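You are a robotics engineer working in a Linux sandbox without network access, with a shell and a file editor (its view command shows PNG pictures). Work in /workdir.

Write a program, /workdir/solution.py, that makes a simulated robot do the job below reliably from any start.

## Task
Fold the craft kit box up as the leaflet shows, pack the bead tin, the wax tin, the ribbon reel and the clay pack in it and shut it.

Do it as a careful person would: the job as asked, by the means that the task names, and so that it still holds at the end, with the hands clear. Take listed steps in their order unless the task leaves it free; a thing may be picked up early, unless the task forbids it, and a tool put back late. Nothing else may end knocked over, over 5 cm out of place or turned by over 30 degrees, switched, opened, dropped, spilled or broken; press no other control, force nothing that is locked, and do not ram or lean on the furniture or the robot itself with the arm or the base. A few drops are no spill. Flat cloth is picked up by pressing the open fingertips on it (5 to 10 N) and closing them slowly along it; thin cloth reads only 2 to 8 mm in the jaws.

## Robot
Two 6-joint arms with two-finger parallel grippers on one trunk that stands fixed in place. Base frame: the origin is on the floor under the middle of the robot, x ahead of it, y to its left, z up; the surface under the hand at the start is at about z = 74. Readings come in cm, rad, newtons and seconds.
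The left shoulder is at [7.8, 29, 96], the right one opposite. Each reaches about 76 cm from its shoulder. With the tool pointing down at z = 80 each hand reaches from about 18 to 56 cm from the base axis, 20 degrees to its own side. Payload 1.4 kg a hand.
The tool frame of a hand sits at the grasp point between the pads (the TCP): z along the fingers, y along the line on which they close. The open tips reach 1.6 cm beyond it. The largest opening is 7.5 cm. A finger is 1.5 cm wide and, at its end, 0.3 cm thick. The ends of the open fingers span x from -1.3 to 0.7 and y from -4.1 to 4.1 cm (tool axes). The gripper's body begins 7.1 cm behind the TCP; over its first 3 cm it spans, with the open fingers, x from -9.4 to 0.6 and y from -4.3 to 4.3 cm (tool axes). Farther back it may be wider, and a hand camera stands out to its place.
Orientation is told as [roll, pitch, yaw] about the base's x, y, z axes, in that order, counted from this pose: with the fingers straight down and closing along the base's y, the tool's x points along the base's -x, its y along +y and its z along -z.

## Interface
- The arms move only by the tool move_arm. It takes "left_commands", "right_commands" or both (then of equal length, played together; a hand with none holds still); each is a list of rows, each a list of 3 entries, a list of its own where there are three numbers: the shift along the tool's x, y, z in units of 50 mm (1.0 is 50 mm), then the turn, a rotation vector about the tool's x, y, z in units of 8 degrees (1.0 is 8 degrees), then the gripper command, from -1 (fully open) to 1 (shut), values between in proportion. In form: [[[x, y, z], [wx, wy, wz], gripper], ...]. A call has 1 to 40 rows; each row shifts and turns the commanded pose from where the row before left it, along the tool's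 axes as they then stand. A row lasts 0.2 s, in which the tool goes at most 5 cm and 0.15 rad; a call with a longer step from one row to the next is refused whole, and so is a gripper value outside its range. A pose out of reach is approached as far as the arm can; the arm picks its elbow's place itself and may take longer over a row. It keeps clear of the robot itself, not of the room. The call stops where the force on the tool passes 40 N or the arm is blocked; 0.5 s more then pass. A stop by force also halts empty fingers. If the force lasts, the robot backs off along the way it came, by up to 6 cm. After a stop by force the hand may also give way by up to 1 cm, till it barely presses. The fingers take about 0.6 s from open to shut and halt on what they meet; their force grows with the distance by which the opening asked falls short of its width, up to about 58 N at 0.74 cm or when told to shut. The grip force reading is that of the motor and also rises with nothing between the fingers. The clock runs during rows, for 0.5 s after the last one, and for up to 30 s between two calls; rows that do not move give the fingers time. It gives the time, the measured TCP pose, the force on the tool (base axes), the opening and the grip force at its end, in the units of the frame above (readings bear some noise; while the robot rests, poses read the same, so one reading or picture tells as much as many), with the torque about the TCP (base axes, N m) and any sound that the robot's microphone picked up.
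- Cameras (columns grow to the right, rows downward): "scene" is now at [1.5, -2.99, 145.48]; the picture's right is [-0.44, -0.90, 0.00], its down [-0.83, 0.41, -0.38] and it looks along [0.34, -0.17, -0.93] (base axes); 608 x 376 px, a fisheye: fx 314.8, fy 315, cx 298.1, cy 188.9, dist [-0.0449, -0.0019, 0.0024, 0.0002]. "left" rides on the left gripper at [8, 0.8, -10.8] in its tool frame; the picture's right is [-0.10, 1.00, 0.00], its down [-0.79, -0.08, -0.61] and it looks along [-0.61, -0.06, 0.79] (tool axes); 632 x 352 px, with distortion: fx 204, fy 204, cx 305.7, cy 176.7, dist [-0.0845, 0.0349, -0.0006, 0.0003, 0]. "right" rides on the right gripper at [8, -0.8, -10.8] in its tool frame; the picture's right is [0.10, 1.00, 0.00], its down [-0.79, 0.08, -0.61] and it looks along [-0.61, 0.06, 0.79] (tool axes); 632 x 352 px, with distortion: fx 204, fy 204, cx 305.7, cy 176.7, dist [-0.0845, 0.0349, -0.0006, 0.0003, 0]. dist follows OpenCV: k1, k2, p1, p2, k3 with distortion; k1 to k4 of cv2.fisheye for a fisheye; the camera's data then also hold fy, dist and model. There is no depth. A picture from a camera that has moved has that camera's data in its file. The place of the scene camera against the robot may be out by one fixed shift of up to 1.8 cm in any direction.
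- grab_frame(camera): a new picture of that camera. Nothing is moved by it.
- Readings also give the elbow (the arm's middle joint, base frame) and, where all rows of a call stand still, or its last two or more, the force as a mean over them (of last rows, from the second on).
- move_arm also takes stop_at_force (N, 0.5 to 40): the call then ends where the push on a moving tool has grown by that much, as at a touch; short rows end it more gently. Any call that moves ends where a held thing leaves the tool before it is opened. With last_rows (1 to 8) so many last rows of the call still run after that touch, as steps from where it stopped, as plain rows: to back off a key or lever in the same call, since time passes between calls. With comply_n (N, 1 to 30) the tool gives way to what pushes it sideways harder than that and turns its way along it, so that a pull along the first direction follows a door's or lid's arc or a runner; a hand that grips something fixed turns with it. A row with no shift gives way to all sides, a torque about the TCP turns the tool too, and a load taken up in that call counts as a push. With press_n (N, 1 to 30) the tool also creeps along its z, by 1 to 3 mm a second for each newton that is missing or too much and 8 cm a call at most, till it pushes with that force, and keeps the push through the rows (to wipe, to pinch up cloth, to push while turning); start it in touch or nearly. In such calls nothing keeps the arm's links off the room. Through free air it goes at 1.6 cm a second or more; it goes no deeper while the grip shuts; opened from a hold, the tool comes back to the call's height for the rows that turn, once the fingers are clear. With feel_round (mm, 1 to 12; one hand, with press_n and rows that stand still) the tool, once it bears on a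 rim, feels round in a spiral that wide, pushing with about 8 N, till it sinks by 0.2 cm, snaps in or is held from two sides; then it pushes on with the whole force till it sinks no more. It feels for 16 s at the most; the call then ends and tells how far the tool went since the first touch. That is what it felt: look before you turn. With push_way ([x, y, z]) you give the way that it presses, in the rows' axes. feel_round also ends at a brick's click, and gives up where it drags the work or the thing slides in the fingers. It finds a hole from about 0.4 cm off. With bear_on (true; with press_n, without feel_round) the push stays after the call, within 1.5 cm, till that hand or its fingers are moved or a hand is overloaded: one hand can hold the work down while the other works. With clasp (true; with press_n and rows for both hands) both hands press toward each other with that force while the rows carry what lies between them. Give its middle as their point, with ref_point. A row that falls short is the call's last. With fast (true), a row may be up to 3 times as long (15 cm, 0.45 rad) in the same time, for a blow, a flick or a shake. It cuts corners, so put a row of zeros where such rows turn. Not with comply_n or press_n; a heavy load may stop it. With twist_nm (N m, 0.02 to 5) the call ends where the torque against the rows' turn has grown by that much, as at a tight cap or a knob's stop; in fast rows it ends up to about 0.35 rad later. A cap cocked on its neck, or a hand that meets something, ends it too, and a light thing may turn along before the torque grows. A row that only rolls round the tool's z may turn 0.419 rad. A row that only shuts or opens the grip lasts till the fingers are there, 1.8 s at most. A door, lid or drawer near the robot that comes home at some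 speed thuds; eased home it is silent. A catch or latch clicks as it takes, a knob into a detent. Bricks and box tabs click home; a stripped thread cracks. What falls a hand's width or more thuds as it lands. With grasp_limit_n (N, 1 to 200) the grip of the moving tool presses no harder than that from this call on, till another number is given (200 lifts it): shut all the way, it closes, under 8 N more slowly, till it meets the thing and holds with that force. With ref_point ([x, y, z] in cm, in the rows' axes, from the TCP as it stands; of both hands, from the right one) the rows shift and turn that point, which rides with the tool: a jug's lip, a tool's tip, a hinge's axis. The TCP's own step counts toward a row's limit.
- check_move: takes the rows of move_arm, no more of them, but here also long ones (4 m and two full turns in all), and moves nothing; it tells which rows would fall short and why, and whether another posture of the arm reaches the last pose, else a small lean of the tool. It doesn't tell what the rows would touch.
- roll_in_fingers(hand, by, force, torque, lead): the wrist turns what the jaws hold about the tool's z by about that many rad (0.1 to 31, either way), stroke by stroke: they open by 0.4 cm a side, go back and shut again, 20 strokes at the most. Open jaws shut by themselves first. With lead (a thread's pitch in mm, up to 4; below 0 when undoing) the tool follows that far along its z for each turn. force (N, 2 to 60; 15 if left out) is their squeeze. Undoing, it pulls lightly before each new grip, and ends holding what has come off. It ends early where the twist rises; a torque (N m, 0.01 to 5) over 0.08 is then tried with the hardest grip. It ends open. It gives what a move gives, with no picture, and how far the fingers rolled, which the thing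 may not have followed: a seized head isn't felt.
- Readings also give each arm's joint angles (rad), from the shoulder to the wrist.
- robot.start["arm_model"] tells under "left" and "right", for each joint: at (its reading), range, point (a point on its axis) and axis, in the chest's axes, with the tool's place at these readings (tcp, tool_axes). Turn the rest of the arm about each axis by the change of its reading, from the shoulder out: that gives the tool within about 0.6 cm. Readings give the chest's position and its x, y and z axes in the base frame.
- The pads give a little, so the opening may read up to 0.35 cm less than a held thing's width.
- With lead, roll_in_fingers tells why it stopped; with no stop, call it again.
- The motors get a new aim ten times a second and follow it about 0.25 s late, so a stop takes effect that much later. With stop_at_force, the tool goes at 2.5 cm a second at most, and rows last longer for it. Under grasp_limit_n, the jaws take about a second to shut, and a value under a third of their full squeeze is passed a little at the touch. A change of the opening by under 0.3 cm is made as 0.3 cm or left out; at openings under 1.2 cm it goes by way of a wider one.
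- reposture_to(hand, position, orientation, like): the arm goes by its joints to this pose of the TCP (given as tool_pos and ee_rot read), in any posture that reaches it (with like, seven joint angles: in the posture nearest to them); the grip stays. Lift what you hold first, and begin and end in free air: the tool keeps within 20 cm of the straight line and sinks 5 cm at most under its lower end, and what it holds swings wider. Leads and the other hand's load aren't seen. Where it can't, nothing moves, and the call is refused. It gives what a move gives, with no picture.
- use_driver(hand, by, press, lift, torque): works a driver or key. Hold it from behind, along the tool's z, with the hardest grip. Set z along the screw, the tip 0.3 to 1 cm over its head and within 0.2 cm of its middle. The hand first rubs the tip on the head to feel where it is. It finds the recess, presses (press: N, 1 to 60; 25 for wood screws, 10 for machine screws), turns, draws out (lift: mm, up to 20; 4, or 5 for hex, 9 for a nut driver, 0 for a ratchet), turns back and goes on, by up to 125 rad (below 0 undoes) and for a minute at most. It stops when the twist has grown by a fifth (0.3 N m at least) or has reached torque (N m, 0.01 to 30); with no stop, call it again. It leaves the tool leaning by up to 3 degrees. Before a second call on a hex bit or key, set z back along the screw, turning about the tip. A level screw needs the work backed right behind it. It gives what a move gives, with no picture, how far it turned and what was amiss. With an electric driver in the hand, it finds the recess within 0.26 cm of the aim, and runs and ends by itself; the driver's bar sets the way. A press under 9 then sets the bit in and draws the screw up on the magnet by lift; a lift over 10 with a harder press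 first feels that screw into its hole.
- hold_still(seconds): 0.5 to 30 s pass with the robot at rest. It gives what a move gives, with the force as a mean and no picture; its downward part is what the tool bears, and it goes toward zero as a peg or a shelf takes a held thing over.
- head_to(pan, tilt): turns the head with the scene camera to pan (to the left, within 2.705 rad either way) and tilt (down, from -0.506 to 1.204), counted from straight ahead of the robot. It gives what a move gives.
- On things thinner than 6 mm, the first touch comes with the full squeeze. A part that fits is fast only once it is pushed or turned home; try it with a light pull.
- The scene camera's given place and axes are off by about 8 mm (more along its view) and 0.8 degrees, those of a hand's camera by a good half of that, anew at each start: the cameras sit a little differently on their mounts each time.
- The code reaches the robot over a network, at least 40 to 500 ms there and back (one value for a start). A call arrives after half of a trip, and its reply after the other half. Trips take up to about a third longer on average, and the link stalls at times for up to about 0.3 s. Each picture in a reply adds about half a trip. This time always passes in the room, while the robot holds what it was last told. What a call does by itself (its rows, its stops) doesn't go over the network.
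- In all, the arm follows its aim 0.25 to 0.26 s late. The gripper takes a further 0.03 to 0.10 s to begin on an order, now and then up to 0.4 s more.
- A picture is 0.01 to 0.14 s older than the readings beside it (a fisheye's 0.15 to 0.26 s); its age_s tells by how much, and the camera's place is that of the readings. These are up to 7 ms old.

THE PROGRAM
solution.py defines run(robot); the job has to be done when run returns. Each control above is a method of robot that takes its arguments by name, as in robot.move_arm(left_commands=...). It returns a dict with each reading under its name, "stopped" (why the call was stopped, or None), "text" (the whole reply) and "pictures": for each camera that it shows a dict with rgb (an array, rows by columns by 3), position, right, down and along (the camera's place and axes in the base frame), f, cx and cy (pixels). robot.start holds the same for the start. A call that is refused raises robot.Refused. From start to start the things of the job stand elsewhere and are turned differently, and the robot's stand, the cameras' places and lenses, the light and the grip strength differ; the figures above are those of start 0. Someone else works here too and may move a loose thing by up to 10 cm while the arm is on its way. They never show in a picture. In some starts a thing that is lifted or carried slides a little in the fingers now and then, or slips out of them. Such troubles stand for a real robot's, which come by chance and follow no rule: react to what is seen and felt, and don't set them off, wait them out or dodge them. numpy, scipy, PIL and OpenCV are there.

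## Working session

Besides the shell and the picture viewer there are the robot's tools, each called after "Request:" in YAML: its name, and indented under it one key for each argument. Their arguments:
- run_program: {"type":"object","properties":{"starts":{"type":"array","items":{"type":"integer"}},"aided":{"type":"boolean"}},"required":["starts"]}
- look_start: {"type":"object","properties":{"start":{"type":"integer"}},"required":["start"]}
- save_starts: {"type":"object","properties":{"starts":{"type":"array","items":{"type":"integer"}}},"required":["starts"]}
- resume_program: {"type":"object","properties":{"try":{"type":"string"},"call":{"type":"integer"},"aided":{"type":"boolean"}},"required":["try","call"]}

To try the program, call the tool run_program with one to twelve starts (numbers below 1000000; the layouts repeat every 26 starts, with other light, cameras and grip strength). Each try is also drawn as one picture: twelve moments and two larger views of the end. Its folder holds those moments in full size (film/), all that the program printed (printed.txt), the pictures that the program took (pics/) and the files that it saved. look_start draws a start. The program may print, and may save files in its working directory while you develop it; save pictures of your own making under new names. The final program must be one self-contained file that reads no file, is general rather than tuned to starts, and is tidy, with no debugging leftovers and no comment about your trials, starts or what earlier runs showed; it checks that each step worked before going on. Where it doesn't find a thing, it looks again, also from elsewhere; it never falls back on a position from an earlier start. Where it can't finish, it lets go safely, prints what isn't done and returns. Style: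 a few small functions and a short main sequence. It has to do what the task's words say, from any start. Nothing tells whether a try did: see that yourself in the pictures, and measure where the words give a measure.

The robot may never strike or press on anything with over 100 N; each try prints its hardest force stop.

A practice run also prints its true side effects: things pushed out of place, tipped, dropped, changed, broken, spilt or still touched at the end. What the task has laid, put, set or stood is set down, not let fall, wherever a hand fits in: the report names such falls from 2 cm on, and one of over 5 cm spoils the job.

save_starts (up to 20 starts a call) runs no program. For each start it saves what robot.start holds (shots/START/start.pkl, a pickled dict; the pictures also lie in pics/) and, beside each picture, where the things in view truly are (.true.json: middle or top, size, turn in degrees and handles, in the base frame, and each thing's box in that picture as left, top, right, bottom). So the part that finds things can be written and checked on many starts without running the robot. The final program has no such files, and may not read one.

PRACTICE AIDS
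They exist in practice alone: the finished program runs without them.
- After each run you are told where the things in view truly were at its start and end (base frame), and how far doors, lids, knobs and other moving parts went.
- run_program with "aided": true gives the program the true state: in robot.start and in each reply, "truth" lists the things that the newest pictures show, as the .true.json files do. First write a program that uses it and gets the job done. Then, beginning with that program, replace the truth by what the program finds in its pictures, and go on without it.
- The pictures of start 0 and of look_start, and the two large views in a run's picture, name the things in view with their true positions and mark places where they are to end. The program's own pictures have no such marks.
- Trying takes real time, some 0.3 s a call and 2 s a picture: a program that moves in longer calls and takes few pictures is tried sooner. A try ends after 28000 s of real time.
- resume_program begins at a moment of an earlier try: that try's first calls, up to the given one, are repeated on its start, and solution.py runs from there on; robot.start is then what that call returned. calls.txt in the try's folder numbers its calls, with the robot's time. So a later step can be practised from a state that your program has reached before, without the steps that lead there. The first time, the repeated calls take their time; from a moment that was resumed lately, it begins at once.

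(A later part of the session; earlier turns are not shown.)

View /workdir/tmp/m.png

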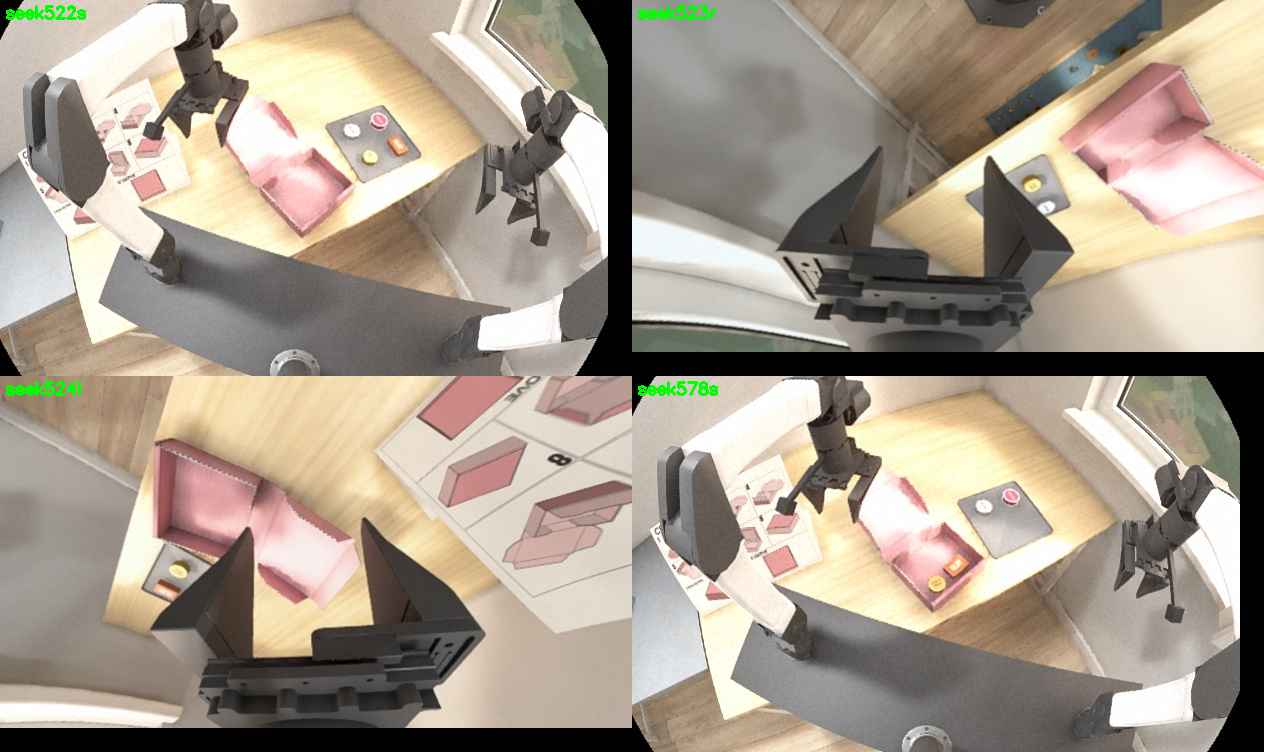

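```bash
cd /workdir; ls; wc -l dev/p*.py; mkdir -p dev/bak065 && cp dev/p*.py dev/bak065/; cat dev/p5_5pack.py
```

```text
__pycache__
dev
pics
runs
shots
solution.py
start0
tmp
   273 dev/p1_motion.py
   155 dev/p2_model.py
   280 dev/p3_vision.py
   419 dev/p4_planning.py
   120 dev/p5_1flaps.py
    82 dev/p5_2ears.py
   171 dev/p5_3front.py
    24 dev/p5_4back.py
   266 dev/p5_5pack.py
   133 dev/p5_6shut.py
    18 dev/p6_main.py
  1941 total


# ---------------------------------------------------------------- packing

# A supply's hue beside the tray's grey (log of red over green and of green over blue), how far down its flank has that hue,
# its length and width, and the grip that it bears.
Supply = namedtuple('Supply', 'name hue flank length width grip')
SUPPLIES = [Supply('bead tin', (0, 0), 0, 4.8, 4.8, 12), Supply('wax tin', (0.18, 0.56), 1.6, 4.2, 4.2, 12),
            Supply('ribbon reel', (0.6, -0.18), 0, 4.6, 4.6, 10), Supply('clay pack', (0.43, 0.34), 1.6, 5.6, 3.8, 5)]
SLOTS = [(3.6, 3.4), (3.6, -3.4), (-2.2, 3.4), (-2.2, -3.4)]
CELL, DRAW = 0.2, 4.0


def grid(half):
    return np.dstack(np.meshgrid(*[np.arange(-half, half + CELL / 2, CELL)] * 2, 0)[:3])


def stencil(supply, yaw, slant):
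    """Weights that add up the supply's top and flank, as seen at this slant, and take off a band round them."""
    u, v, _ = np.moveaxis(np.abs([(grid(6) + depth * slant) @ turn(2, yaw) for depth in np.linspace(0, supply.flank, 3)]), -1, 0)
    out = np.hypot(u, v) - supply.width / 2 if supply.length == supply.width else np.maximum(u - supply.length / 2, v - supply.width / 2)
    inside, band = out.min(0) < -0.1, np.abs(out.min(0) - 0.5) < 0.5
    return (inside / inside.sum() - band / band.sum()).astype(np.float32)


def tray_grey(view, tray, box):
    """The log of the commonest hue on the tray's floor, if enough of that is seen."""
    floor = put(tray, np.array(list(product(range(-9, 10), range(-9, 10), [TABLE + 0.4]))))[None]
    colours = np.log(view.sample(floor, view.rgb)[view.sample(floor, view.unhidden(box.rim())) > 0.9] + 10)
    alike = np.linalg.norm(np.diff(colours)[:, None] - np.diff(colours), axis=-1) < 0.08
    return np.median(colours[alike[alike.sum(1).argmax()]], 0) if len(colours) > 80 else None


def find_supply(view, grey, supply, around, span):
    """How clearly a supply shows near a place, and a frame that lies where and as it does."""
    points = grid(span + 4) + vec(around.x, around.y, TABLE + 2.2)
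    red, green, blue = np.moveaxis(np.log(view.sample(points, cv2.GaussianBlur(view.rgb, (0, 0), 0.7)) + 10) - grey, -1, 0)
    tolerance = 0.33 if any(supply.hue) else np.minimum(0.03 + (red + green + blue) / 5, 0.3)
    like = np.clip(tolerance - np.hypot(red - green - supply.hue[0], green - blue - supply.hue[1]), 0, 0.22).astype(np.float32)
    for operation, size in ((cv2.MORPH_CLOSE, 9), (cv2.MORPH_TOPHAT, 37)):
        like = cv2.morphologyEx(like, operation, cv2.getStructuringElement(cv2.MORPH_ELLIPSE, (size, size)))
    like *= view.sample(points, view.unhidden(margin=-0.3))
    yaws = range(0, 180 if supply.length > supply.width else 1, 10)
    slant = np.clip((around.origin - view.eye) / (view.eye[2] - TABLE - 1.3), -1.3, 1.3) * (1, 1, 0)
    scores = np.array([cv2.filter2D(like, -1, stencil(supply, yaw, slant)) for yaw in yaws]) * (np.linalg.norm(grid(span + 4), axis=-1) < span)
    turned, *cell = np.unravel_index(scores.argmax(), scores.shape)
    return scores.max(), Box(*points[tuple(cell)][:2], yaws[turned])


def beside(points, spots):
    """How far points are from supplies that lie at these spots."""
    return np.min([np.maximum(np.hypot(points[..., 0] - x, points[..., 1] - y) - 2.5, points[..., 2] - TABLE - 2.2) for x, y in [(0, 999), *spots]], 0)


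def astride(u, v, z, pitch, heading, width, push=0):
    """Jaws round a supply that lies at u, v, their ends so far over its ground."""
    x = np.interp(pitch, (-30, 0, 45), (-1.3, -0.5, 0.7))
    low = max((corner - x) * np.sin(np.radians(pitch)) for corner in (-1.3, 0.7))
    return Box(0, 0, 0).way(vec(u, v, z + low + 0.35), pose(pitch, heading=heading), width, (0, 0, -push), vec(x, 0, 1.6))


def pickings(supply, avoid):
    """From a place with a good view down to a supply, and up again."""
    options, oblong = [], supply.length > supply.width
    for heading, (pitch, short) in product(range(0, 360, 15), [*product((-25, -12, 0, 10, 20, 30, 38, 45), [0]), *[(45, 1)] * oblong]):
        askew, endwise = oblong * abs((heading + 45) % 90 - 45), oblong and 45 < heading % 180 < 135
        if askew + short <= 15 * (not endwise):
            back = -turn(2, heading)[:2, 0]
            ways = [astride(*max(pitch - 20, 0) / 4 * back, 8 + max(pitch, 0) / 10, min(pitch, 32), heading, OPEN)]
            ways += [astride(*(short + z * max(pitch, 0) / 130) * back, z, pitch, heading, OPEN, push) for z, push in ((4, 0), (0, 2.5), (4, 0))]
            options.append((abs(pitch - 10) / 4 + askew + 12 * endwise + 15 * short, ways, (pitch, supply.length if endwise else supply.width)))
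    return Moves(options, avoid, tray=False)


def layings(box, supply, pick, free):
    """From the box's middle down to a free slot, and up again; the hand is pitched much as it was when it took the supply."""
    (held, size), options = pick.notes, []
    headings = [a for a in range(0, 360, 15) if supply.length == supply.width or abs((a + 45) % 90 - 45) <= 15]
    for slot, heading, pitch in product(free, headings, held + np.arange(-24, 17, 8)):
        steps = (0.4, 4.2, 0, 0), (1, 3.6, 0, 0), (1, 0, 0, 3), (1, 0, size + 1, 1), (1, 8, size + 1, 0)
        askew = (supply.length > supply.width) * (heading % 90 > 0)
        depth = supply.length if (heading % 180 in (0, 15, 165)) == (size == supply.width) else supply.width
        front = slot[0] < 0
        cost = abs(pitch - held) ** 2 / 30 + 8 * askew + 5 * ((supply.width > 4.5) == front) + (3 + 12 * front) * (depth > 5)
        options.append((cost, [astride(*share * vec(*slot), z, pitch, heading, width, push) for share, z, width, push in steps], slot))
    return Moves(options, lambda balls: np.minimum(box.distance(balls, WALLS), beside(balls, set(SLOTS) - set(free))), sides=(pick.arm.side,))


def tray_hooks(heading, far):
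    """Shut fingers inside the tray's rim draw it against this heading."""
    rim = 9.8 / np.abs(turn(2, heading)[:2, 0]).max()
    steps = (2, 9, 0, 0), (2, 0, 0, 3), (0, 0, 1.5, 3), (-far, 0, 3, 3), (1 - far, 1, 0, 0), (1 - far, 6, 0, 0)
    return Moves([(pitch / 4, [astride(*(inside - rim) * turn(2, heading)[:2, 0], z, pitch, heading, 0)._replace(force=turn(2, heading) @ vec(-pull, 0, -push))
                               for inside, z, pull, push in steps], None) for pitch in (15, 25, 35)], tray=False)


class Packer:
    """Takes the supplies into the box one by one."""

    def __init__(self, job):
        self.job, self.rig, self.greys, self.free, self.tries = job, job.rig, {}, list(SLOTS), Counter()
        self.spots, self.shift = dict.fromkeys(SUPPLIES, Box(*job.room.tray)), np.zeros(3)

    def sighted(self, view, supply, span):
        """Looks for a supply round where it was; tells whether it is there."""
        if (grey := tray_grey(view, self.job.room.tray, self.job.box)) is not None:
            self.greys[view.camera] = grey
        grey = self.greys.get(view.camera, self.greys.get('scene'))
        score, spot = find_supply(view, grey, supply, self.spots[supply], span) if grey is not None else (0, None)
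        if score > 0.08:
            self.spots[supply] = spot
        return score > 0.08

    def seek(self, supplies):
        """Finds supplies with one camera after the other, ever farther from where they were."""
        self.job.park(*self.rig.arms)
        for span, camera in product((10, 18, 32), ('scene', 'right', 'left')):
            view = self.job.sight.view(camera)
            if not (supplies := [supply for supply in supplies if not self.sighted(view, supply, span)]):
                return
        raise Failed(f'the {supplies[0].name} was not found')

    def picks(self, supply):
        """The good plans for taking a supply, one for each arm and pitch, the cheapest first."""
        spot, box = self.spots[supply], self.job.box
        others = [(other.x, other.y) for other in self.spots.values() if other is not spot]
        others += [box.world((*slot, 0))[:2] for slot in SLOTS if slot not in self.free]
        world = lambda balls: spot.world(balls - TABLE * Z)
        moves = pickings(supply, lambda balls: np.minimum(box.distance(world(balls), WALLS), beside(world(balls), others)))
        plans = sorted((plan.crowded() for arm in self.rig.arms for plan in moves.plans(arm, [spot], self.job.room, 40)), key=lambda plan: plan.cost)
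        return [plan for i, plan in enumerate(plans)
                if plan.cost < plans[0].cost + 20 and not any(other.arm is plan.arm and other.notes == plan.notes for other in plans[:i])]

    def plan_carry(self, supply, picks):
        """The pick that goes best with laying the supply into the box, and the plan for that."""
        box, shape = self.job.box, self.job.box.moved()
        lays = [layings(shape, supply, pick, self.free) for pick in picks]
        costs = [pick.cost + min(lay.best([pick.arm], [box], self.job.room).cost, 30 + max(20 - pick.notes[0], 0)) for pick, lay in zip(picks, lays)]
        spread = shape.folded(front=0, back=0, **dict.fromkeys(SIDES.values(), 0))
        return picks[np.argmin(costs)], *self.job.arrange(lays[np.argmin(costs)], shapes=[spread], toll=self.lid_in_the_way, content=20)

    def lid_in_the_way(self, places):
        """The cost of having to carry the supplies high over the open lid."""
        x, y, _ = np.moveaxis(self.job.room.tray - places, -1, 0)
        return np.interp(np.cos(np.arctan2(y, x) - np.radians(places[..., 2])), (0.4, 0.7), (0, 28))

    def track_tray(self):
        """Sees where the tray is, and how far that is from where it stood at first."""
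        job = self.job
        views = job.first_view.correct(job.sight.errors[CAMERAS['scene']]), job.sight.view('scene')
        start, now = (find_tray(view, job.room.tray[:, None] + np.outer((7.5, 7.5, 18), (-1, 1))) for view in views)
        if start is not None and now is not None:
            job.room.tray, self.shift = now, (now - start) * (1, 1, 0)

    def draw_tray(self, spot):
        """Draws the tray a little nearer, to bring its far corner within reach; it has to stay near its place."""
        room, arm = self.job.room, min(self.rig.arms, key=lambda arm: np.hypot(spot.x - 6, spot.y - 30 * arm.side))
        heading = np.degrees(np.arctan2(spot.y - 30 * arm.side, spot.x - 6))
        self.track_tray()
        away, aside, _ = self.shift @ turn(2, heading)
        far = away + np.sqrt(max(DRAW ** 2 - aside ** 2, 0))
        self.tries['draw'] += 1
        if far > 0.6:
            plan = tray_hooks(heading - room.tray[2], far + 0.4 * (self.tries['draw'] - 1)).best([arm], [Box(*room.tray)], room)
            self.job.travel(arm, plan.at(Box(*room.tray))[0]._replace(width=OPEN))
            if (tray := find_tray(self.job.sight.view(arm.name), room.tray[:, None] + np.outer((3, 3, 9), (-1, 1)))) is not None:
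                room.tray = tray
            arm.go(*plan.at(Box(*room.tray)), step=0.8)
            room.tray, self.shift = (place - far * turn(2, heading)[:, 0] for place in (room.tray, self.shift))

    def pick_up(self, supply, plan):
        """Looks from close by and takes a supply; gives the ways that led to it, or None if it has moved or is missed."""
        arm, before = plan.arm, self.spots[supply]
        self.job.travel(arm, plan.at(before)[0])
        if not self.sighted(self.job.sight.view(arm.name), supply, 3):
            arm.failures.append(arm.q)
            self.tries['look', supply] += 1
            if self.tries['look', supply] % 3:
                return None
        spot = self.spots[supply]
        turned = (spot.yaw - before.yaw + 90) % 180 - 90
        if abs(turned) > 30:
            return None
        _, *ways = plan.at(Box(spot.x, spot.y, before.yaw + turned))
        arm.go(ways[0], step=1.3)
        arm.descend(ways[1])
        if not self.holds(arm, supply, plan.notes[1]):
            return self.job.let_go(arm)
        return ways

    def holds(self, arm, supply, size):
        arm.grip(0, supply.grip, still=4)
        return abs(arm.width() - size) < 0.8

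    def lay_down(self, supply, plan, size, source):
        """Tells whether the supply has got into its slot; if it cannot, it is put back."""
        arm = plan.arm
        for attempt in range(3):
            with suppress(Halted):
                arm.go(lifted(source[2]._replace(width=0) if attempt == 0 else arm.way, 4), step=1.3)
                _, over, down, opened, up = self.job.approach(plan, laden=True)
                arm.go(over, step=1.3)
                arm.descend(down)
                if arm.miss()[2] > -1.2 - 0.4 * attempt and arm.width() > size - 0.8:
                    arm.go(opened._replace(at=arm.way.at), step=9, still=2)
                    arm.go(up, step=1.5)
                    return True
            if not self.holds(arm, supply, size):
                self.spots[supply] = Box(*arm.point()[:2], 0)
                return False
        self.job.travel(arm, source[0]._replace(width=0), laden=True)
        arm.go(source[1]._replace(width=0), source[1], source[2])
        return False

    def carry(self, supply, picks):
        """Tells whether a supply was laid into the box, and sees where it has come to lie."""
        job, (pick, lay) = self.job, self.plan_carry(supply, picks)
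        job.make_way(pick)
        if not (source := self.pick_up(supply, pick)) or not self.lay_down(supply, lay, pick.notes[1], source):
            return False
        self.tries['lay', supply] += 1
        close = job.sight.view(pick.arm.name)
        job.park(*self.rig.arms)
        job.sight.expect(place=0.5)
        job.look()
        self.spots[supply] = Box(*job.box.world((*lay.notes, 0))[:2], job.box.yaw + 90)
        if not self.sighted(job.sight.view('scene'), supply, 6):
            self.sighted(close, supply, 6)
        return True

    def slot_of(self, supply):
        """The slot that a supply lies in well enough: clear of the other slots and of where the tuck goes."""
        spot, lays = self.spots[supply], self.tries['lay', supply]
        at = self.job.box.local(spot.origin)[:2]
        slot = min(self.free, key=lambda slot: np.linalg.norm(at - slot))
        depth = supply.width + (supply.length - supply.width) * abs(np.cos(np.radians(spot.yaw - self.job.box.yaw)))
        well = np.linalg.norm(at - slot) < 1.5 + 0.4 * lays and at[0] - depth / 2 > -5.8
        return slot if np.abs(at).max() < 7 and (well or lays > 2 or self.picks(supply)[0].cost > 60) else None

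    def pack(self, supply):
        for _ in range(14):
            if slot := self.slot_of(supply):
                return self.free.remove(slot)
            spot, picks = self.spots[supply], self.picks(supply)
            far = np.hypot(spot.x - 6, abs(spot.y) - 30) > 61 and np.abs(within(self.job.room.tray, spot.origin)).max() < 10
            try:
                if picks[0].cost > 35 and far and self.tries['draw'] < 4:
                    self.draw_tray(spot)
                elif picks[0].cost > 500:
                    raise Failed(f'the {supply.name} is out of reach')
                elif self.carry(supply, picks):
                    continue
            except Halted:
                self.job.withdraw()
            self.seek(self.spots)
        raise Failed(f'the {supply.name} is not packed')


def pack_supplies(job):
    packer = Packer(job)
    packer.seek(SUPPLIES)
    while packer.spots:
        supply = min(packer.spots, key=lambda supply: packer.picks(supply)[0].cost - 4 * (supply.length - supply.width))
        packer.pack(supply)
        del packer.spots[supply]
    job.room.heap = 0.5
```

```bash
cd /workdir; cat dev/p4_planning.py
```

```text
# ---------------------------------------------------------------- the room and the planner

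# How far each point of the box's rim may lie beyond the table's edge.
OVERHANG = 2.5 + np.maximum(-7.65 - EDGES[0][::SPARSE, 0], 0)
# The lower rim of a supply in the jaws, from their ends, and places round the box where it can be lifted over the wall.
LOAD = turn(2, np.arange(0, 360, 45)) @ vec(2.9, 0, -0.5)
GATES = [(u, v, 4.3) for u, v in across([(-14, 4), (-2, 14.5), (-1, 18.5)])]


def square(half, z):
    return np.array([(s * half, t * half, z) for s, t in ((1, 1), (1, -1), (-1, -1), (-1, 1))])


def put(place, points):
    return points @ turn(2, place[2]).T + vec(*place[:2], 0)


def within(place, points):
    return (points - vec(*place[:2], TABLE)) @ turn(2, place[2])


def find_tray(view, ranges=((25, 75), (-42, 20), (0, 89))):
    """The tray is a dark square with the bright table all round it."""
    ring = lambda half: np.array([a + (b - a) * t for a, b in zip(square(half, TABLE + 0.5), np.roll(square(half, TABLE + 0.5), 1, 0))
                                  for t in np.arange(0, 1, 0.2)])
    light = view.maps[..., 1]
    dark = np.clip(float(np.percentile(light, 70)) - 0.25 - light, -0.25, 0.25) * view.unhidden()
    place, contrast = locate([(view, dark)], ring(9.3), ring(11.7), ranges, (1.5, 1.5, 9))
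    return place if contrast > 0.22 else None


def find_leaflet(views, blank):
    """The leaflet leans back and bears rows of pink drawings."""
    face = lambda spots: np.array([(0.45 * up - 9.65, left, TABLE + 0.89 * up) for left, up in spots])
    drawings = [*product((-15.6, -5.2, 5.2, 15.6), (14.5, 23)), *product((-12, -9, 9, 12), (4, 7))]
    paper = [*product((-20.3, -10.4, 0, 10.4, 20.3), (14.5, 23)), *product((-19, -4, 0, 4, 19), (3, 8)), *product((-15.6, -5.2, 5.2, 15.6), (10.2, 19))]
    layers = [(view, np.maximum(view.pinkness(white=-1), -0.5) * view.unhidden(blank.rim())) for view in views]
    beside = lambda poses: (np.abs((blank.rim()[::2] - poses[:, None]) @ turn(2, poses[:, 2]))[..., :2] > (8, 19.5)).any(-1).all(-1)
    place, contrast = locate(layers, face(drawings), face(paper), [(5, 70), (40, 70), (-30, 70)], (2, 2, 5), beside)
    return place if contrast > 0.3 else None


def find_table(view, blank):
    """How far the bright table is seen to go from the blank towards the robot."""
    points = blank.origin + turn(2, np.arange(100, 281, 5))[:, None, :, 0] * np.arange(8, 40, 0.5)[:, None]
    light, seen = view.sample(points, view.maps[..., 1]), view.clear(points.reshape(-1, 3)).reshape(len(points), -1)
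    bright = (light > np.percentile(light[seen], 50) - 0.33) & seen
    return points[np.arange(len(points)), np.maximum(np.cumprod(bright, 1).sum(1) - 4, 0)]


class Room:
    """What the hands and the box have to keep clear of, and the part of the table that is sure to be there."""

    def __init__(self, tray, leaflet, table):
        self.tray, self.leaflet, self.heap = tray, leaflet, 2.2
        corners = put(tray, square(10.5, 0))
        known = np.vstack([corners, put(leaflet, square(1, 0) * (9.6, 21, 0)), table])
        hull = ConvexHull(np.vstack([known, known + turn(2, leaflet[2]) @ vec(20, 0, 0)])[:, :2])
        self.table, self.wall = hull.equations, min(corners[:, 1].min() - 3, -39)

    def clearance(self, points, tray=True):
        """How far points are from where they must not be."""
        x, y, z = np.moveaxis(points, -1, 0)
        mount = np.hypot(np.maximum(x - MOUNT[0], 0), np.maximum(np.abs(z - MOUNT[1] + 4) - 4, 0)) - 2.2
        a, b, c = np.moveaxis(within(self.leaflet, points), -1, 0)
        leaflet = np.max([0.89 * (-9.65 - a) + 0.45 * c, a - 11, np.abs(b) - 21, c - 26.5], 0) - 2.5
        a, b, c = np.moveaxis(np.abs(within(self.tray, points)), -1, 0)
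        supplies = np.max([a - 10.5, b - 10.5, c - self.heap], 0) - 1
        return np.min([mount, leaflet, y - self.wall] + [supplies] * tray, 0)

    def crowding(self, rim):
        return np.maximum(-self.clearance(rim).min(-1), 0)

    def strain(self, rim):
        """How badly a box with this rim is placed: too near to something, or far over the table's edge."""
        beyond = (rim[..., :2] @ self.table[:, :2].T + self.table[:, 2]).max(-1)
        return 1.5 * self.crowding(rim) + np.where(rim[..., 2] < TABLE + 1, beyond - OVERHANG, 0).max(-1, initial=0)


def carried(way, box, goal):
    return way._replace(at=goal.world(box.local(way.at)), R=goal.R @ box.R.T @ way.R, force=goal.R @ box.R.T @ way.force)


class Plan(namedtuple('Plan', 'cost arm ways notes balls')):
    """One hand's ways for a box at the origin."""

    def at(self, box):
        return [carried(way, Box(0, 0, 0), Box(box.x, box.y, box.yaw)) for way in self.ways]

    def crowded(self, balls=None):
        """The plan made dearer for coming near to the other arm, which has these balls or else waits."""
        cost = self.waiting()[0] if balls is None else 15 * max(2.5 - apart(self.balls, balls), 0)
        return self._replace(cost=self.cost + cost)

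    def waiting(self):
        """What it costs for the other hand to wait at home or high above it, and the better of these."""
        other = self.arm.rig.other(self.arm)
        return min(((cost + 15 * max(2.5 - apart(self.balls, arm_balls(other.side, other.solve(way), OPEN)), 0), way)
                    for cost, way in ((0, other.home), (5, lifted(other.home, 38)))), key=lambda option: option[0])


def cheapest(plans):
    return min(plans, key=lambda plan: plan.cost)


class Moves:
    """The alternatives for one hand's part in a step: (cost, ways, notes) for a box at the origin.

    avoid tells how far points are from what the hand must not touch; abreast ways are played along with the other hand's."""

    def __init__(self, options, avoid=None, tray=True, sides=(1, -1), abreast=False):
        costs, self.ways, self.notes = zip(*options)
        self.at, self.R, self.off, self.width, self.force = (np.array([[way[i] for way in ways] for ways in self.ways]) for i in range(5))
        balls = hand_balls(self.at - apply(self.R, self.off), self.R, self.width)
        low = (balls[..., 2] - HAND[:, 3] - TABLE)[..., HAND[:, 3] > 0.9].min((1, 2))
        self.costs, self.tray, self.sides, self.abreast = costs + 15 * np.maximum(1.5 - low, 0), tray, sides, abreast
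        if avoid:
            self.costs += 30 * np.maximum(0.5 - (avoid(balls) - HAND[:, 3]).min((1, 2)), 0)

    def reach(self, arm, places, ways=slice(None)):
        """The joint angles and aims for each place of the box and each alternative, and the cost with the joints' ranges."""
        R, shift = turn(2, places[:, 2])[:, None, None], places[:, None, None] * (1, 1, 0)
        at, R, off, force = apply(R, self.at[:, ways]) + shift, R @ self.R[:, ways], self.off[:, ways], apply(R, self.force[:, ways])
        q, aim = loaded(arm.side, at, R, off, force) if self.force.any() else [inverse(arm.side, at - apply(R, off), R)] * 2
        spare, stretched = np.minimum(slack(q), slack(aim)).min(2), np.maximum(0.85 - q[..., 2].min(2), 0)
        barred = (spare < 0.02) | (arm.side not in self.sides)
        return q, aim, self.costs + 200 * np.maximum(0.2 - spare, 0) + 50 * stretched + arm.distrust(q) + 1000 * barred

    def estimate(self, arm, places):
        """Roughly the least cost at each of many places, going only by how the shoulder sees the box."""
        x, y = (places[:, :2] - (6, 30 * arm.side)).T
        seen, index = np.unique(np.round([np.hypot(x, y) / 3, (places[:, 2] - np.degrees(np.arctan2(y, x))) / 15]), axis=1, return_inverse=True)
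        ahead = np.stack([6 + 3 * seen[0], np.full_like(seen[0], 30 * arm.side), 15 * seen[1]], -1)
        return np.concatenate([self.reach(arm, part, slice(1, None, 2))[2].min(1) for part in np.array_split(ahead, 8) if len(part)])[index.ravel()]

    def plans(self, arm, boxes, room, count=6):
        """The best few for an arm in this room, if the box is at any of these places."""
        q, aim, costs = self.reach(arm, np.array([(box.x, box.y, box.yaw) for box in boxes]))
        likely = np.argsort(costs.max(0))[:10 * count]
        balls = arm_balls(arm.side, np.concatenate([aim, q])[:, likely], self.width[likely])
        lead = np.linalg.norm(balls[:len(boxes), ..., FINGER_BALL, :] - balls[len(boxes):, ..., FINGER_BALL, :], axis=-1).max((0, 2))
        costs = costs.max(0)[likely] + 20 * np.maximum((RADII - room.clearance(balls, self.tray)).max((0, 2, 3)), 0) + 10 * np.maximum(lead - LEAD, 0)
        return [Plan(costs[i], arm, self.ways[likely[i]], self.notes[likely[i]], balls[:, i]) for i in np.argsort(costs)[:count]]

    def best(self, arms, boxes, room):
        return cheapest(plan.crowded() for arm in arms for plan in self.plans(arm, boxes, room))


def share_out(rig, room, box, parts, helper=None):
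    """The cheapest plans for one hand's parts of a step, after that for the other hand's help if any, and their cost."""
    options = []
    for arm in rig.arms:
        ranked = [part.plans(arm, [box], room) for part in parts]
        for aid in helper.plans(rig.other(arm), [box], room) if helper else [None]:
            beside = aid and (aid.balls if helper.abreast else aid.balls[:, -1:])
            plans = [aid] * bool(aid) + [cheapest(plan.crowded(beside) for plan in choice) for choice in ranked]
            options.append((sum(plan.cost for plan in plans), plans))
    return min(options, key=lambda option: option[0])


def blend(a, b, t):
    return a.moved(a.x + (b.x - a.x) * t, a.y + (b.y - a.y) * t, a.yaw + (b.yaw - a.yaw) * t)


def upright(box):
    return [s for s, side in SIDES.items() if box.angles[side] > 60]


def places(room, box, shapes=()):
    """Places to which the box could be slid, and what that costs; shapes are what it is to be folded into there."""
    turns = np.arange(-180, 181, 10) if upright(box) else np.zeros(1)
    grid = np.array(list(product(np.arange(19, 59, 3.0), np.arange(-9, 34, 3.0), box.yaw + turns)))
    now = vec(box.x, box.y, box.yaw)
    costs = np.linalg.norm((grid - now) * (0.25, 0.25, 0.08), axis=1)
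    costs += 6 + 99 * (costs < 0.6) + np.maximum(np.abs(grid[:, 2] - box.yaw) - 100, 0) / 8
    for t, shape in [(1, shape) for shape in (box, *shapes)] + [(t, box) for t in np.arange(0.1, 0.9, 0.11)]:
        there = now + (grid - now) * t
        rims = shape.moved().rim() @ turn(2, -there[:, 2]) + there[:, None] * (1, 1, 0)
        costs += 20 * (room.strain(rims) if t == 1 else np.maximum(room.crowding(rims) - room.crowding(box.rim()), 0))
        grid, costs = grid[costs < 60], costs[costs < 60]
    return grid, costs


def pose(pitch=0, roll=0, yaw=0, heading=0):
    """The turn of a tool that points down, is spun by yaw, then rolled and pitched forward along a heading."""
    return turn(2, heading) @ turn(1, -pitch) @ turn(0, roll) @ turn(2, yaw)


def lifted(way, z):
    return way._replace(at=vec(*way.at[:2], max(way.at[2], TABLE + z)), force=np.zeros(3))


def wall_grip(box, s, u, pitch, flip, roll, push, tilts):
    """Ways from above a side wall to a pinch on it, on through the tilts that the box may then be given, and to pushing it down."""
    R, leaning = turn(0, -s * roll) @ pose(pitch, yaw=flip), box.folded(**{SIDES[s]: 90 - roll})
    top, at = box.on(SIDES[s], u, s * 13.45), leaning.on(SIDES[s], u, s * 10.95)
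    return [box.way(top + 3.5 * R[:, 2], R, 4), box.way(top - R[:, 2], R, 4), box.way(at, R, 3),
            *(box.folded(tilt).way(at, R, 0) for tilt in (box.tilt, *tilts)), box.way(at, R, 0, (0, 0, -push))]


def wall_grips(box, sides, spots=(-2, 2), rolls=(5,), push=0, courses=((0, ()),), shapes=(), pitches=range(-45, 46, 15)):
    """courses are (cost, tilts); the hand keeps clear of the rest of the box, also of these shapes that it is folded into meanwhile."""
    options = [(cost + abs(pitch) / 10 + abs(roll - 5) / 5, wall_grip(box, s, u, pitch, flip, roll, push, tilts), (s, 87 - roll, tilts))
               for s, u, flip, pitch, roll, (cost, tilts) in product(sides, spots, (0, 180), pitches, rolls, courses)]
    panels = [panel for panel in PANELS if 'side' not in panel and ('ear' not in panel or box.angles[panel] > 30)]
    return Moves(options, lambda balls: np.hstack([box.distance(balls[:, :4], panels)] + [shape.distance(balls[:, -1:], panels) - 0.8 for shape in shapes]))


def handles(box):
    """Ways to get hold of the box in order to slide it: pinching a side that stands, or else pressing on the flat blank."""
    if upright(box):
        return wall_grips(box, upright(box))
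    return Moves([(pitch / 10, [box.way(vec(u, 0, z), pose(pitch, heading=heading), 6, (0, 0, -push)) for z, push in ((8, 0), (1.2, 0), (0.3, 9))], None)
                  for u, heading, pitch in product((-2.5, 2.5, 18), range(-180, 180, 20), (0, 15, 30))])


class Job:
    """The robot with what it knows of the box and the room."""

    def __init__(self, robot):
        self.rig = Rig(robot)
        self.sight, self.overfolds = Sight(self.rig), Counter()
        self.room = self.first_view = self.posture = None

    @property
    def box(self):
        return self.sight.box

    def survey(self):
        """Finds the blank, the tray and the leaflet."""
        self.rig.call('head_to', pan=0.8, tilt=1.0)
        views = [self.sight.view('left'), self.sight.view('scene')]
        for pan, out in ((0.15, 28), (0.3, 22), (0.0, 31)):
            for arm in self.rig.arms:
                arm.anchor()
                arm.go(lifted(arm.way, 20), arm.home._replace(at=vec(29, out * arm.side, TABLE + 24)), step=3)
            self.rig.call('head_to', pan=pan, tilt=1.1)
            scene = self.sight.view('scene')
            views.append(self.sight.view('left'))
            if self.sight.update([scene, views[-1]]) and (tray := find_tray(scene)) is not None:
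                views = [view.correct(self.sight.errors[CAMERAS[view.camera]]) for view in views + [scene]]
                if (leaflet := find_leaflet(views, self.box)) is not None:
                    self.room, self.first_view = Room(tray, leaflet, find_table(scene, self.box)), scene
                    return
        raise Failed('the blank, the tray or the leaflet was not found')

    def look(self, *arms, scene=True):
        """Brings the belief up to date; without scene, the hands' cameras will do if they find the box as expected."""
        hands = [self.sight.view(arm.name) for arm in arms or self.busy()]
        if (scene or not self.sight.update(hands)) and not self.sight.update(hands + [self.sight.view('scene')]):
            raise Halted('the box is not seen')

    def busy(self):
        return [arm for arm in self.rig.arms if np.linalg.norm(arm.way.at - arm.home.at) > 2]

    def withdraw(self):
        """Lets go and takes the hands up and away; if they are in each other's way, to the side first."""
        for aside in (0, 3, 5, 8):
            for arm in self.busy():
                arm.anchor()
            for arm in sorted(self.busy(), key=Arm.width, reverse=True):
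                with suppress(Halted):
                    arm.grip(OPEN if arm.width() > 0.7 else 4)
                    arm.go(lifted(arm.way._replace(at=arm.way.at + vec(0, aside * arm.side, 0)), 12), step=2)
            for arm in self.busy():
                with suppress(Halted):
                    self.park(arm)

    def blame(self):
        """Makes the next plans keep away from the posture last used."""
        if self.posture:
            arm, q = self.posture
            arm.failures.append(q)
            self.posture = None

    def complete(self, what, done, work, tries):
        """Works and looks till the box is as it should be."""
        for _ in range(tries):
            try:
                if self.sight.guesses != ({},):
                    self.look()
                if done():
                    return
                before = self.box
                work()
                self.look()
                if all(abs(self.box.angles[panel] - before.angles[panel]) < 6 for panel in PANELS):
                    self.blame()
            except Halted:
                self.blame()
                self.withdraw()
                self.sight.expect(guesses=(*self.sight.guesses, *self.box.rests()), place=1.5)
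        if not done():
            raise Failed(what)

    def travel(self, arm, goal, laden=False):
        """Takes a hand to a way by its joints, as low over the box and the room as is safe.

        A load is kept near the table up to the box, and lifted only over its wall."""
        start, fixed = arm.here(goal), self.rig.other(arm).balls()[:, None]
        back = goal._replace(at=vec(30, 20 * arm.side, TABLE), R=pose(10, heading=-20 * arm.side) @ DOWN)
        routes = [[lifted(way, z) for way in (start, *[back] * detour, goal)] for z in (0, 9, 13, 18, 24) for detour in range(1 + (z > 9))]
        for spot, z in product(GATES * laden, (7.2, 9.5)):
            gate = goal._replace(at=self.box.world(spot))
            if slack(arm.solve(gate)) > 0.1:
                low = [way._replace(at=vec(*way.at[:2], gate.at[2])) for way in arm.ways(arm.path([start, gate], 0.25), goal)]
                routes.append([*low, lifted(gate, z), lifted(goal, z)])

        def risk(q):
            balls = arm_balls(arm.side, q, max(goal.width, arm.way.width)) + arm.shift
            near = np.maximum(RADII - np.minimum(self.room.clearance(balls), self.box.distance(balls) - 1.2 - laden), 0).max(1)
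            if laden:
                load = np.array([way.at for way in arm.ways(q, goal)])[:, None] + LOAD
                near += 3 * np.maximum(1.3 - np.minimum(self.room.clearance(load) + 1, self.box.distance(load)), 0).max(1)
                near += 0.1 * (load[:, 0, 2] > TABLE + 5)
            return near.sum() + max(2.5 - apart(balls, fixed), 0) * 10 + 0.03 * len(q)

        arm.go(*arm.ways(min((arm.path([start, *route, goal]) for route in routes), key=risk), goal), step=4.5)

    def park(self, *arms):
        for arm in sorted(arms, key=lambda arm: -np.linalg.norm((arm.way.at - arm.home.at)[:2])):
            if arm in self.busy():
                self.travel(arm, arm.home._replace(width=arm.way.width))

    def make_way(self, plan):
        """Takes the other hand to where it waits, unless it is there or higher."""
        other, way = self.rig.other(plan.arm), plan.waiting()[1]
        if np.linalg.norm(other.way.at - lifted(way, other.way.at[2] - TABLE).at) > 2:
            self.travel(other, way._replace(width=other.way.width))

    def approach(self, plan, alone=True, laden=False):
        """Brings a hand to its plan's first way and looks at the box from there; gives the ways for where the box is."""
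        if alone:
            self.make_way(plan)
        self.posture = plan.arm, plan.arm.solve(plan.at(self.box)[1])
        for _ in range(3):
            before = self.box
            self.travel(plan.arm, plan.at(before)[0], laden)
            self.sight.expect(place=0.15)
            self.look(plan.arm, scene=False)
            if np.abs(self.box.rim() - before.rim()).max() < 2.5:
                break
        return plan.at(self.box)

    def take(self, plan):
        """Gets hold of the box; a side that is pinched comes to stand as the jaws do."""
        *ways, last = self.approach(plan)
        plan.arm.go(*ways[:4], step=1.5, still=2 * (last.width == 0), grasp_limit_n=200)
        if last.width == 0:
            s, angle, _ = plan.notes
            if self.box.angles['front'] < 80:
                self.sight.expect(self.box.folded(**{SIDES[s]: angle}), **{SIDES[s]: 5})
            if plan.arm.width() > 1.5:
                raise Halted('the pinch has missed')
        if last.force.any():
            plan.arm.go(last)

    def let_go(self, arm):
        free = arm.way._replace(force=np.zeros(3))
        opened = free._replace(width=np.clip(arm.width() + 2, 3, OPEN))
        arm.go(free, opened, opened, opened, opened._replace(at=free.at - 6 * free.R[:, 2]), step=1.5)

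    def slide(self, plan, goal):
        self.take(plan)
        start, held = self.box, plan.arm.way
        drag = 0.5 * np.linalg.norm(held.force) * unit(goal.origin - start.origin)
        self.sight.expect(goal, place=1.5)
        plan.arm.go(*(carried(held, start, blend(start, goal, t))._replace(force=held.force + drag) for t in np.linspace(0, 1, 9)), step=1.3)
        self.let_go(plan.arm)
        self.look()

    def first_slide(self, grips, goal):
        """What it costs to take the box to a place with one grip or else two, and the first grip with the place that it leads to."""
        stops = [blend(self.box, goal, t) for t in (0, 0.25, 0.5, 0.75, 1)]
        grip = grips.best(self.rig.arms, stops[::2], self.room)
        if grip.cost < 60:
            return grip.cost / 2, grip, goal
        first, second = (grips.best(self.rig.arms, part, self.room) for part in (stops[:3], stops[2:]))
        return min((grip.cost / 2, grip, goal), (20 + (first.cost + second.cost) / 2, first, stops[2]), key=lambda option: option[0])

    def better_place(self, least, parts, helper, shapes, toll):
        """A grip and a place to slide the box to, such that the slide and the step together cost less than this."""
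        box, grips, move = self.box, handles(self.box.moved()), None
        grid, costs = places(self.room, box, shapes)
        costs += toll(grid)
        hopes = costs + np.min([sum(part.estimate(arm, grid) for part in parts) + (helper.estimate(self.rig.other(arm), grid) if helper else 0)
                                for arm in self.rig.arms], 0) if len(grid) else costs
        for _ in range(50):
            if not len(grid) or hopes.min() > least - 2:
                break
            i = hopes.argmin()
            goal = box.moved(*grid[i])
            cost = costs[i] + share_out(self.rig, self.room, goal, parts, helper)[0]
            if cost < least:
                effort, *first = self.first_slide(grips, goal)
                cost += effort
                if cost < least:
                    least, move = cost, first
            hopes += 0.5 * np.clip(cost - hopes[i], 0, 40) * np.exp(-np.sum(((grid - grid[i]) / (5, 5, 15)) ** 2, 1))
            hopes[i] = np.inf
        return move

    def arrange(self, *parts, helper=None, shapes=(), toll=lambda places: 0, content=8):
        """Slides the box to where these parts of a step are done best, if that is worth while; gives their plans."""
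        floor = sum(part.costs.min() for part in parts + (helper,) * bool(helper))
        for attempt in range(4):
            box = self.box
            cost, plans = share_out(self.rig, self.room, box, parts, helper)
            place = vec(box.x, box.y, box.yaw)
            cost += toll(place) + 20 * max([self.room.strain(shape.moved(*place).rim()) for shape in shapes], default=0)
            least = cost - 8 * attempt
            if attempt == 3 or least < floor + content or not (move := self.better_place(least, parts, helper, shapes, toll)):
                break
            self.slide(*move)
        if cost > 180:
            raise Failed('no place was found where the hands can reach the box')
        return plans
```

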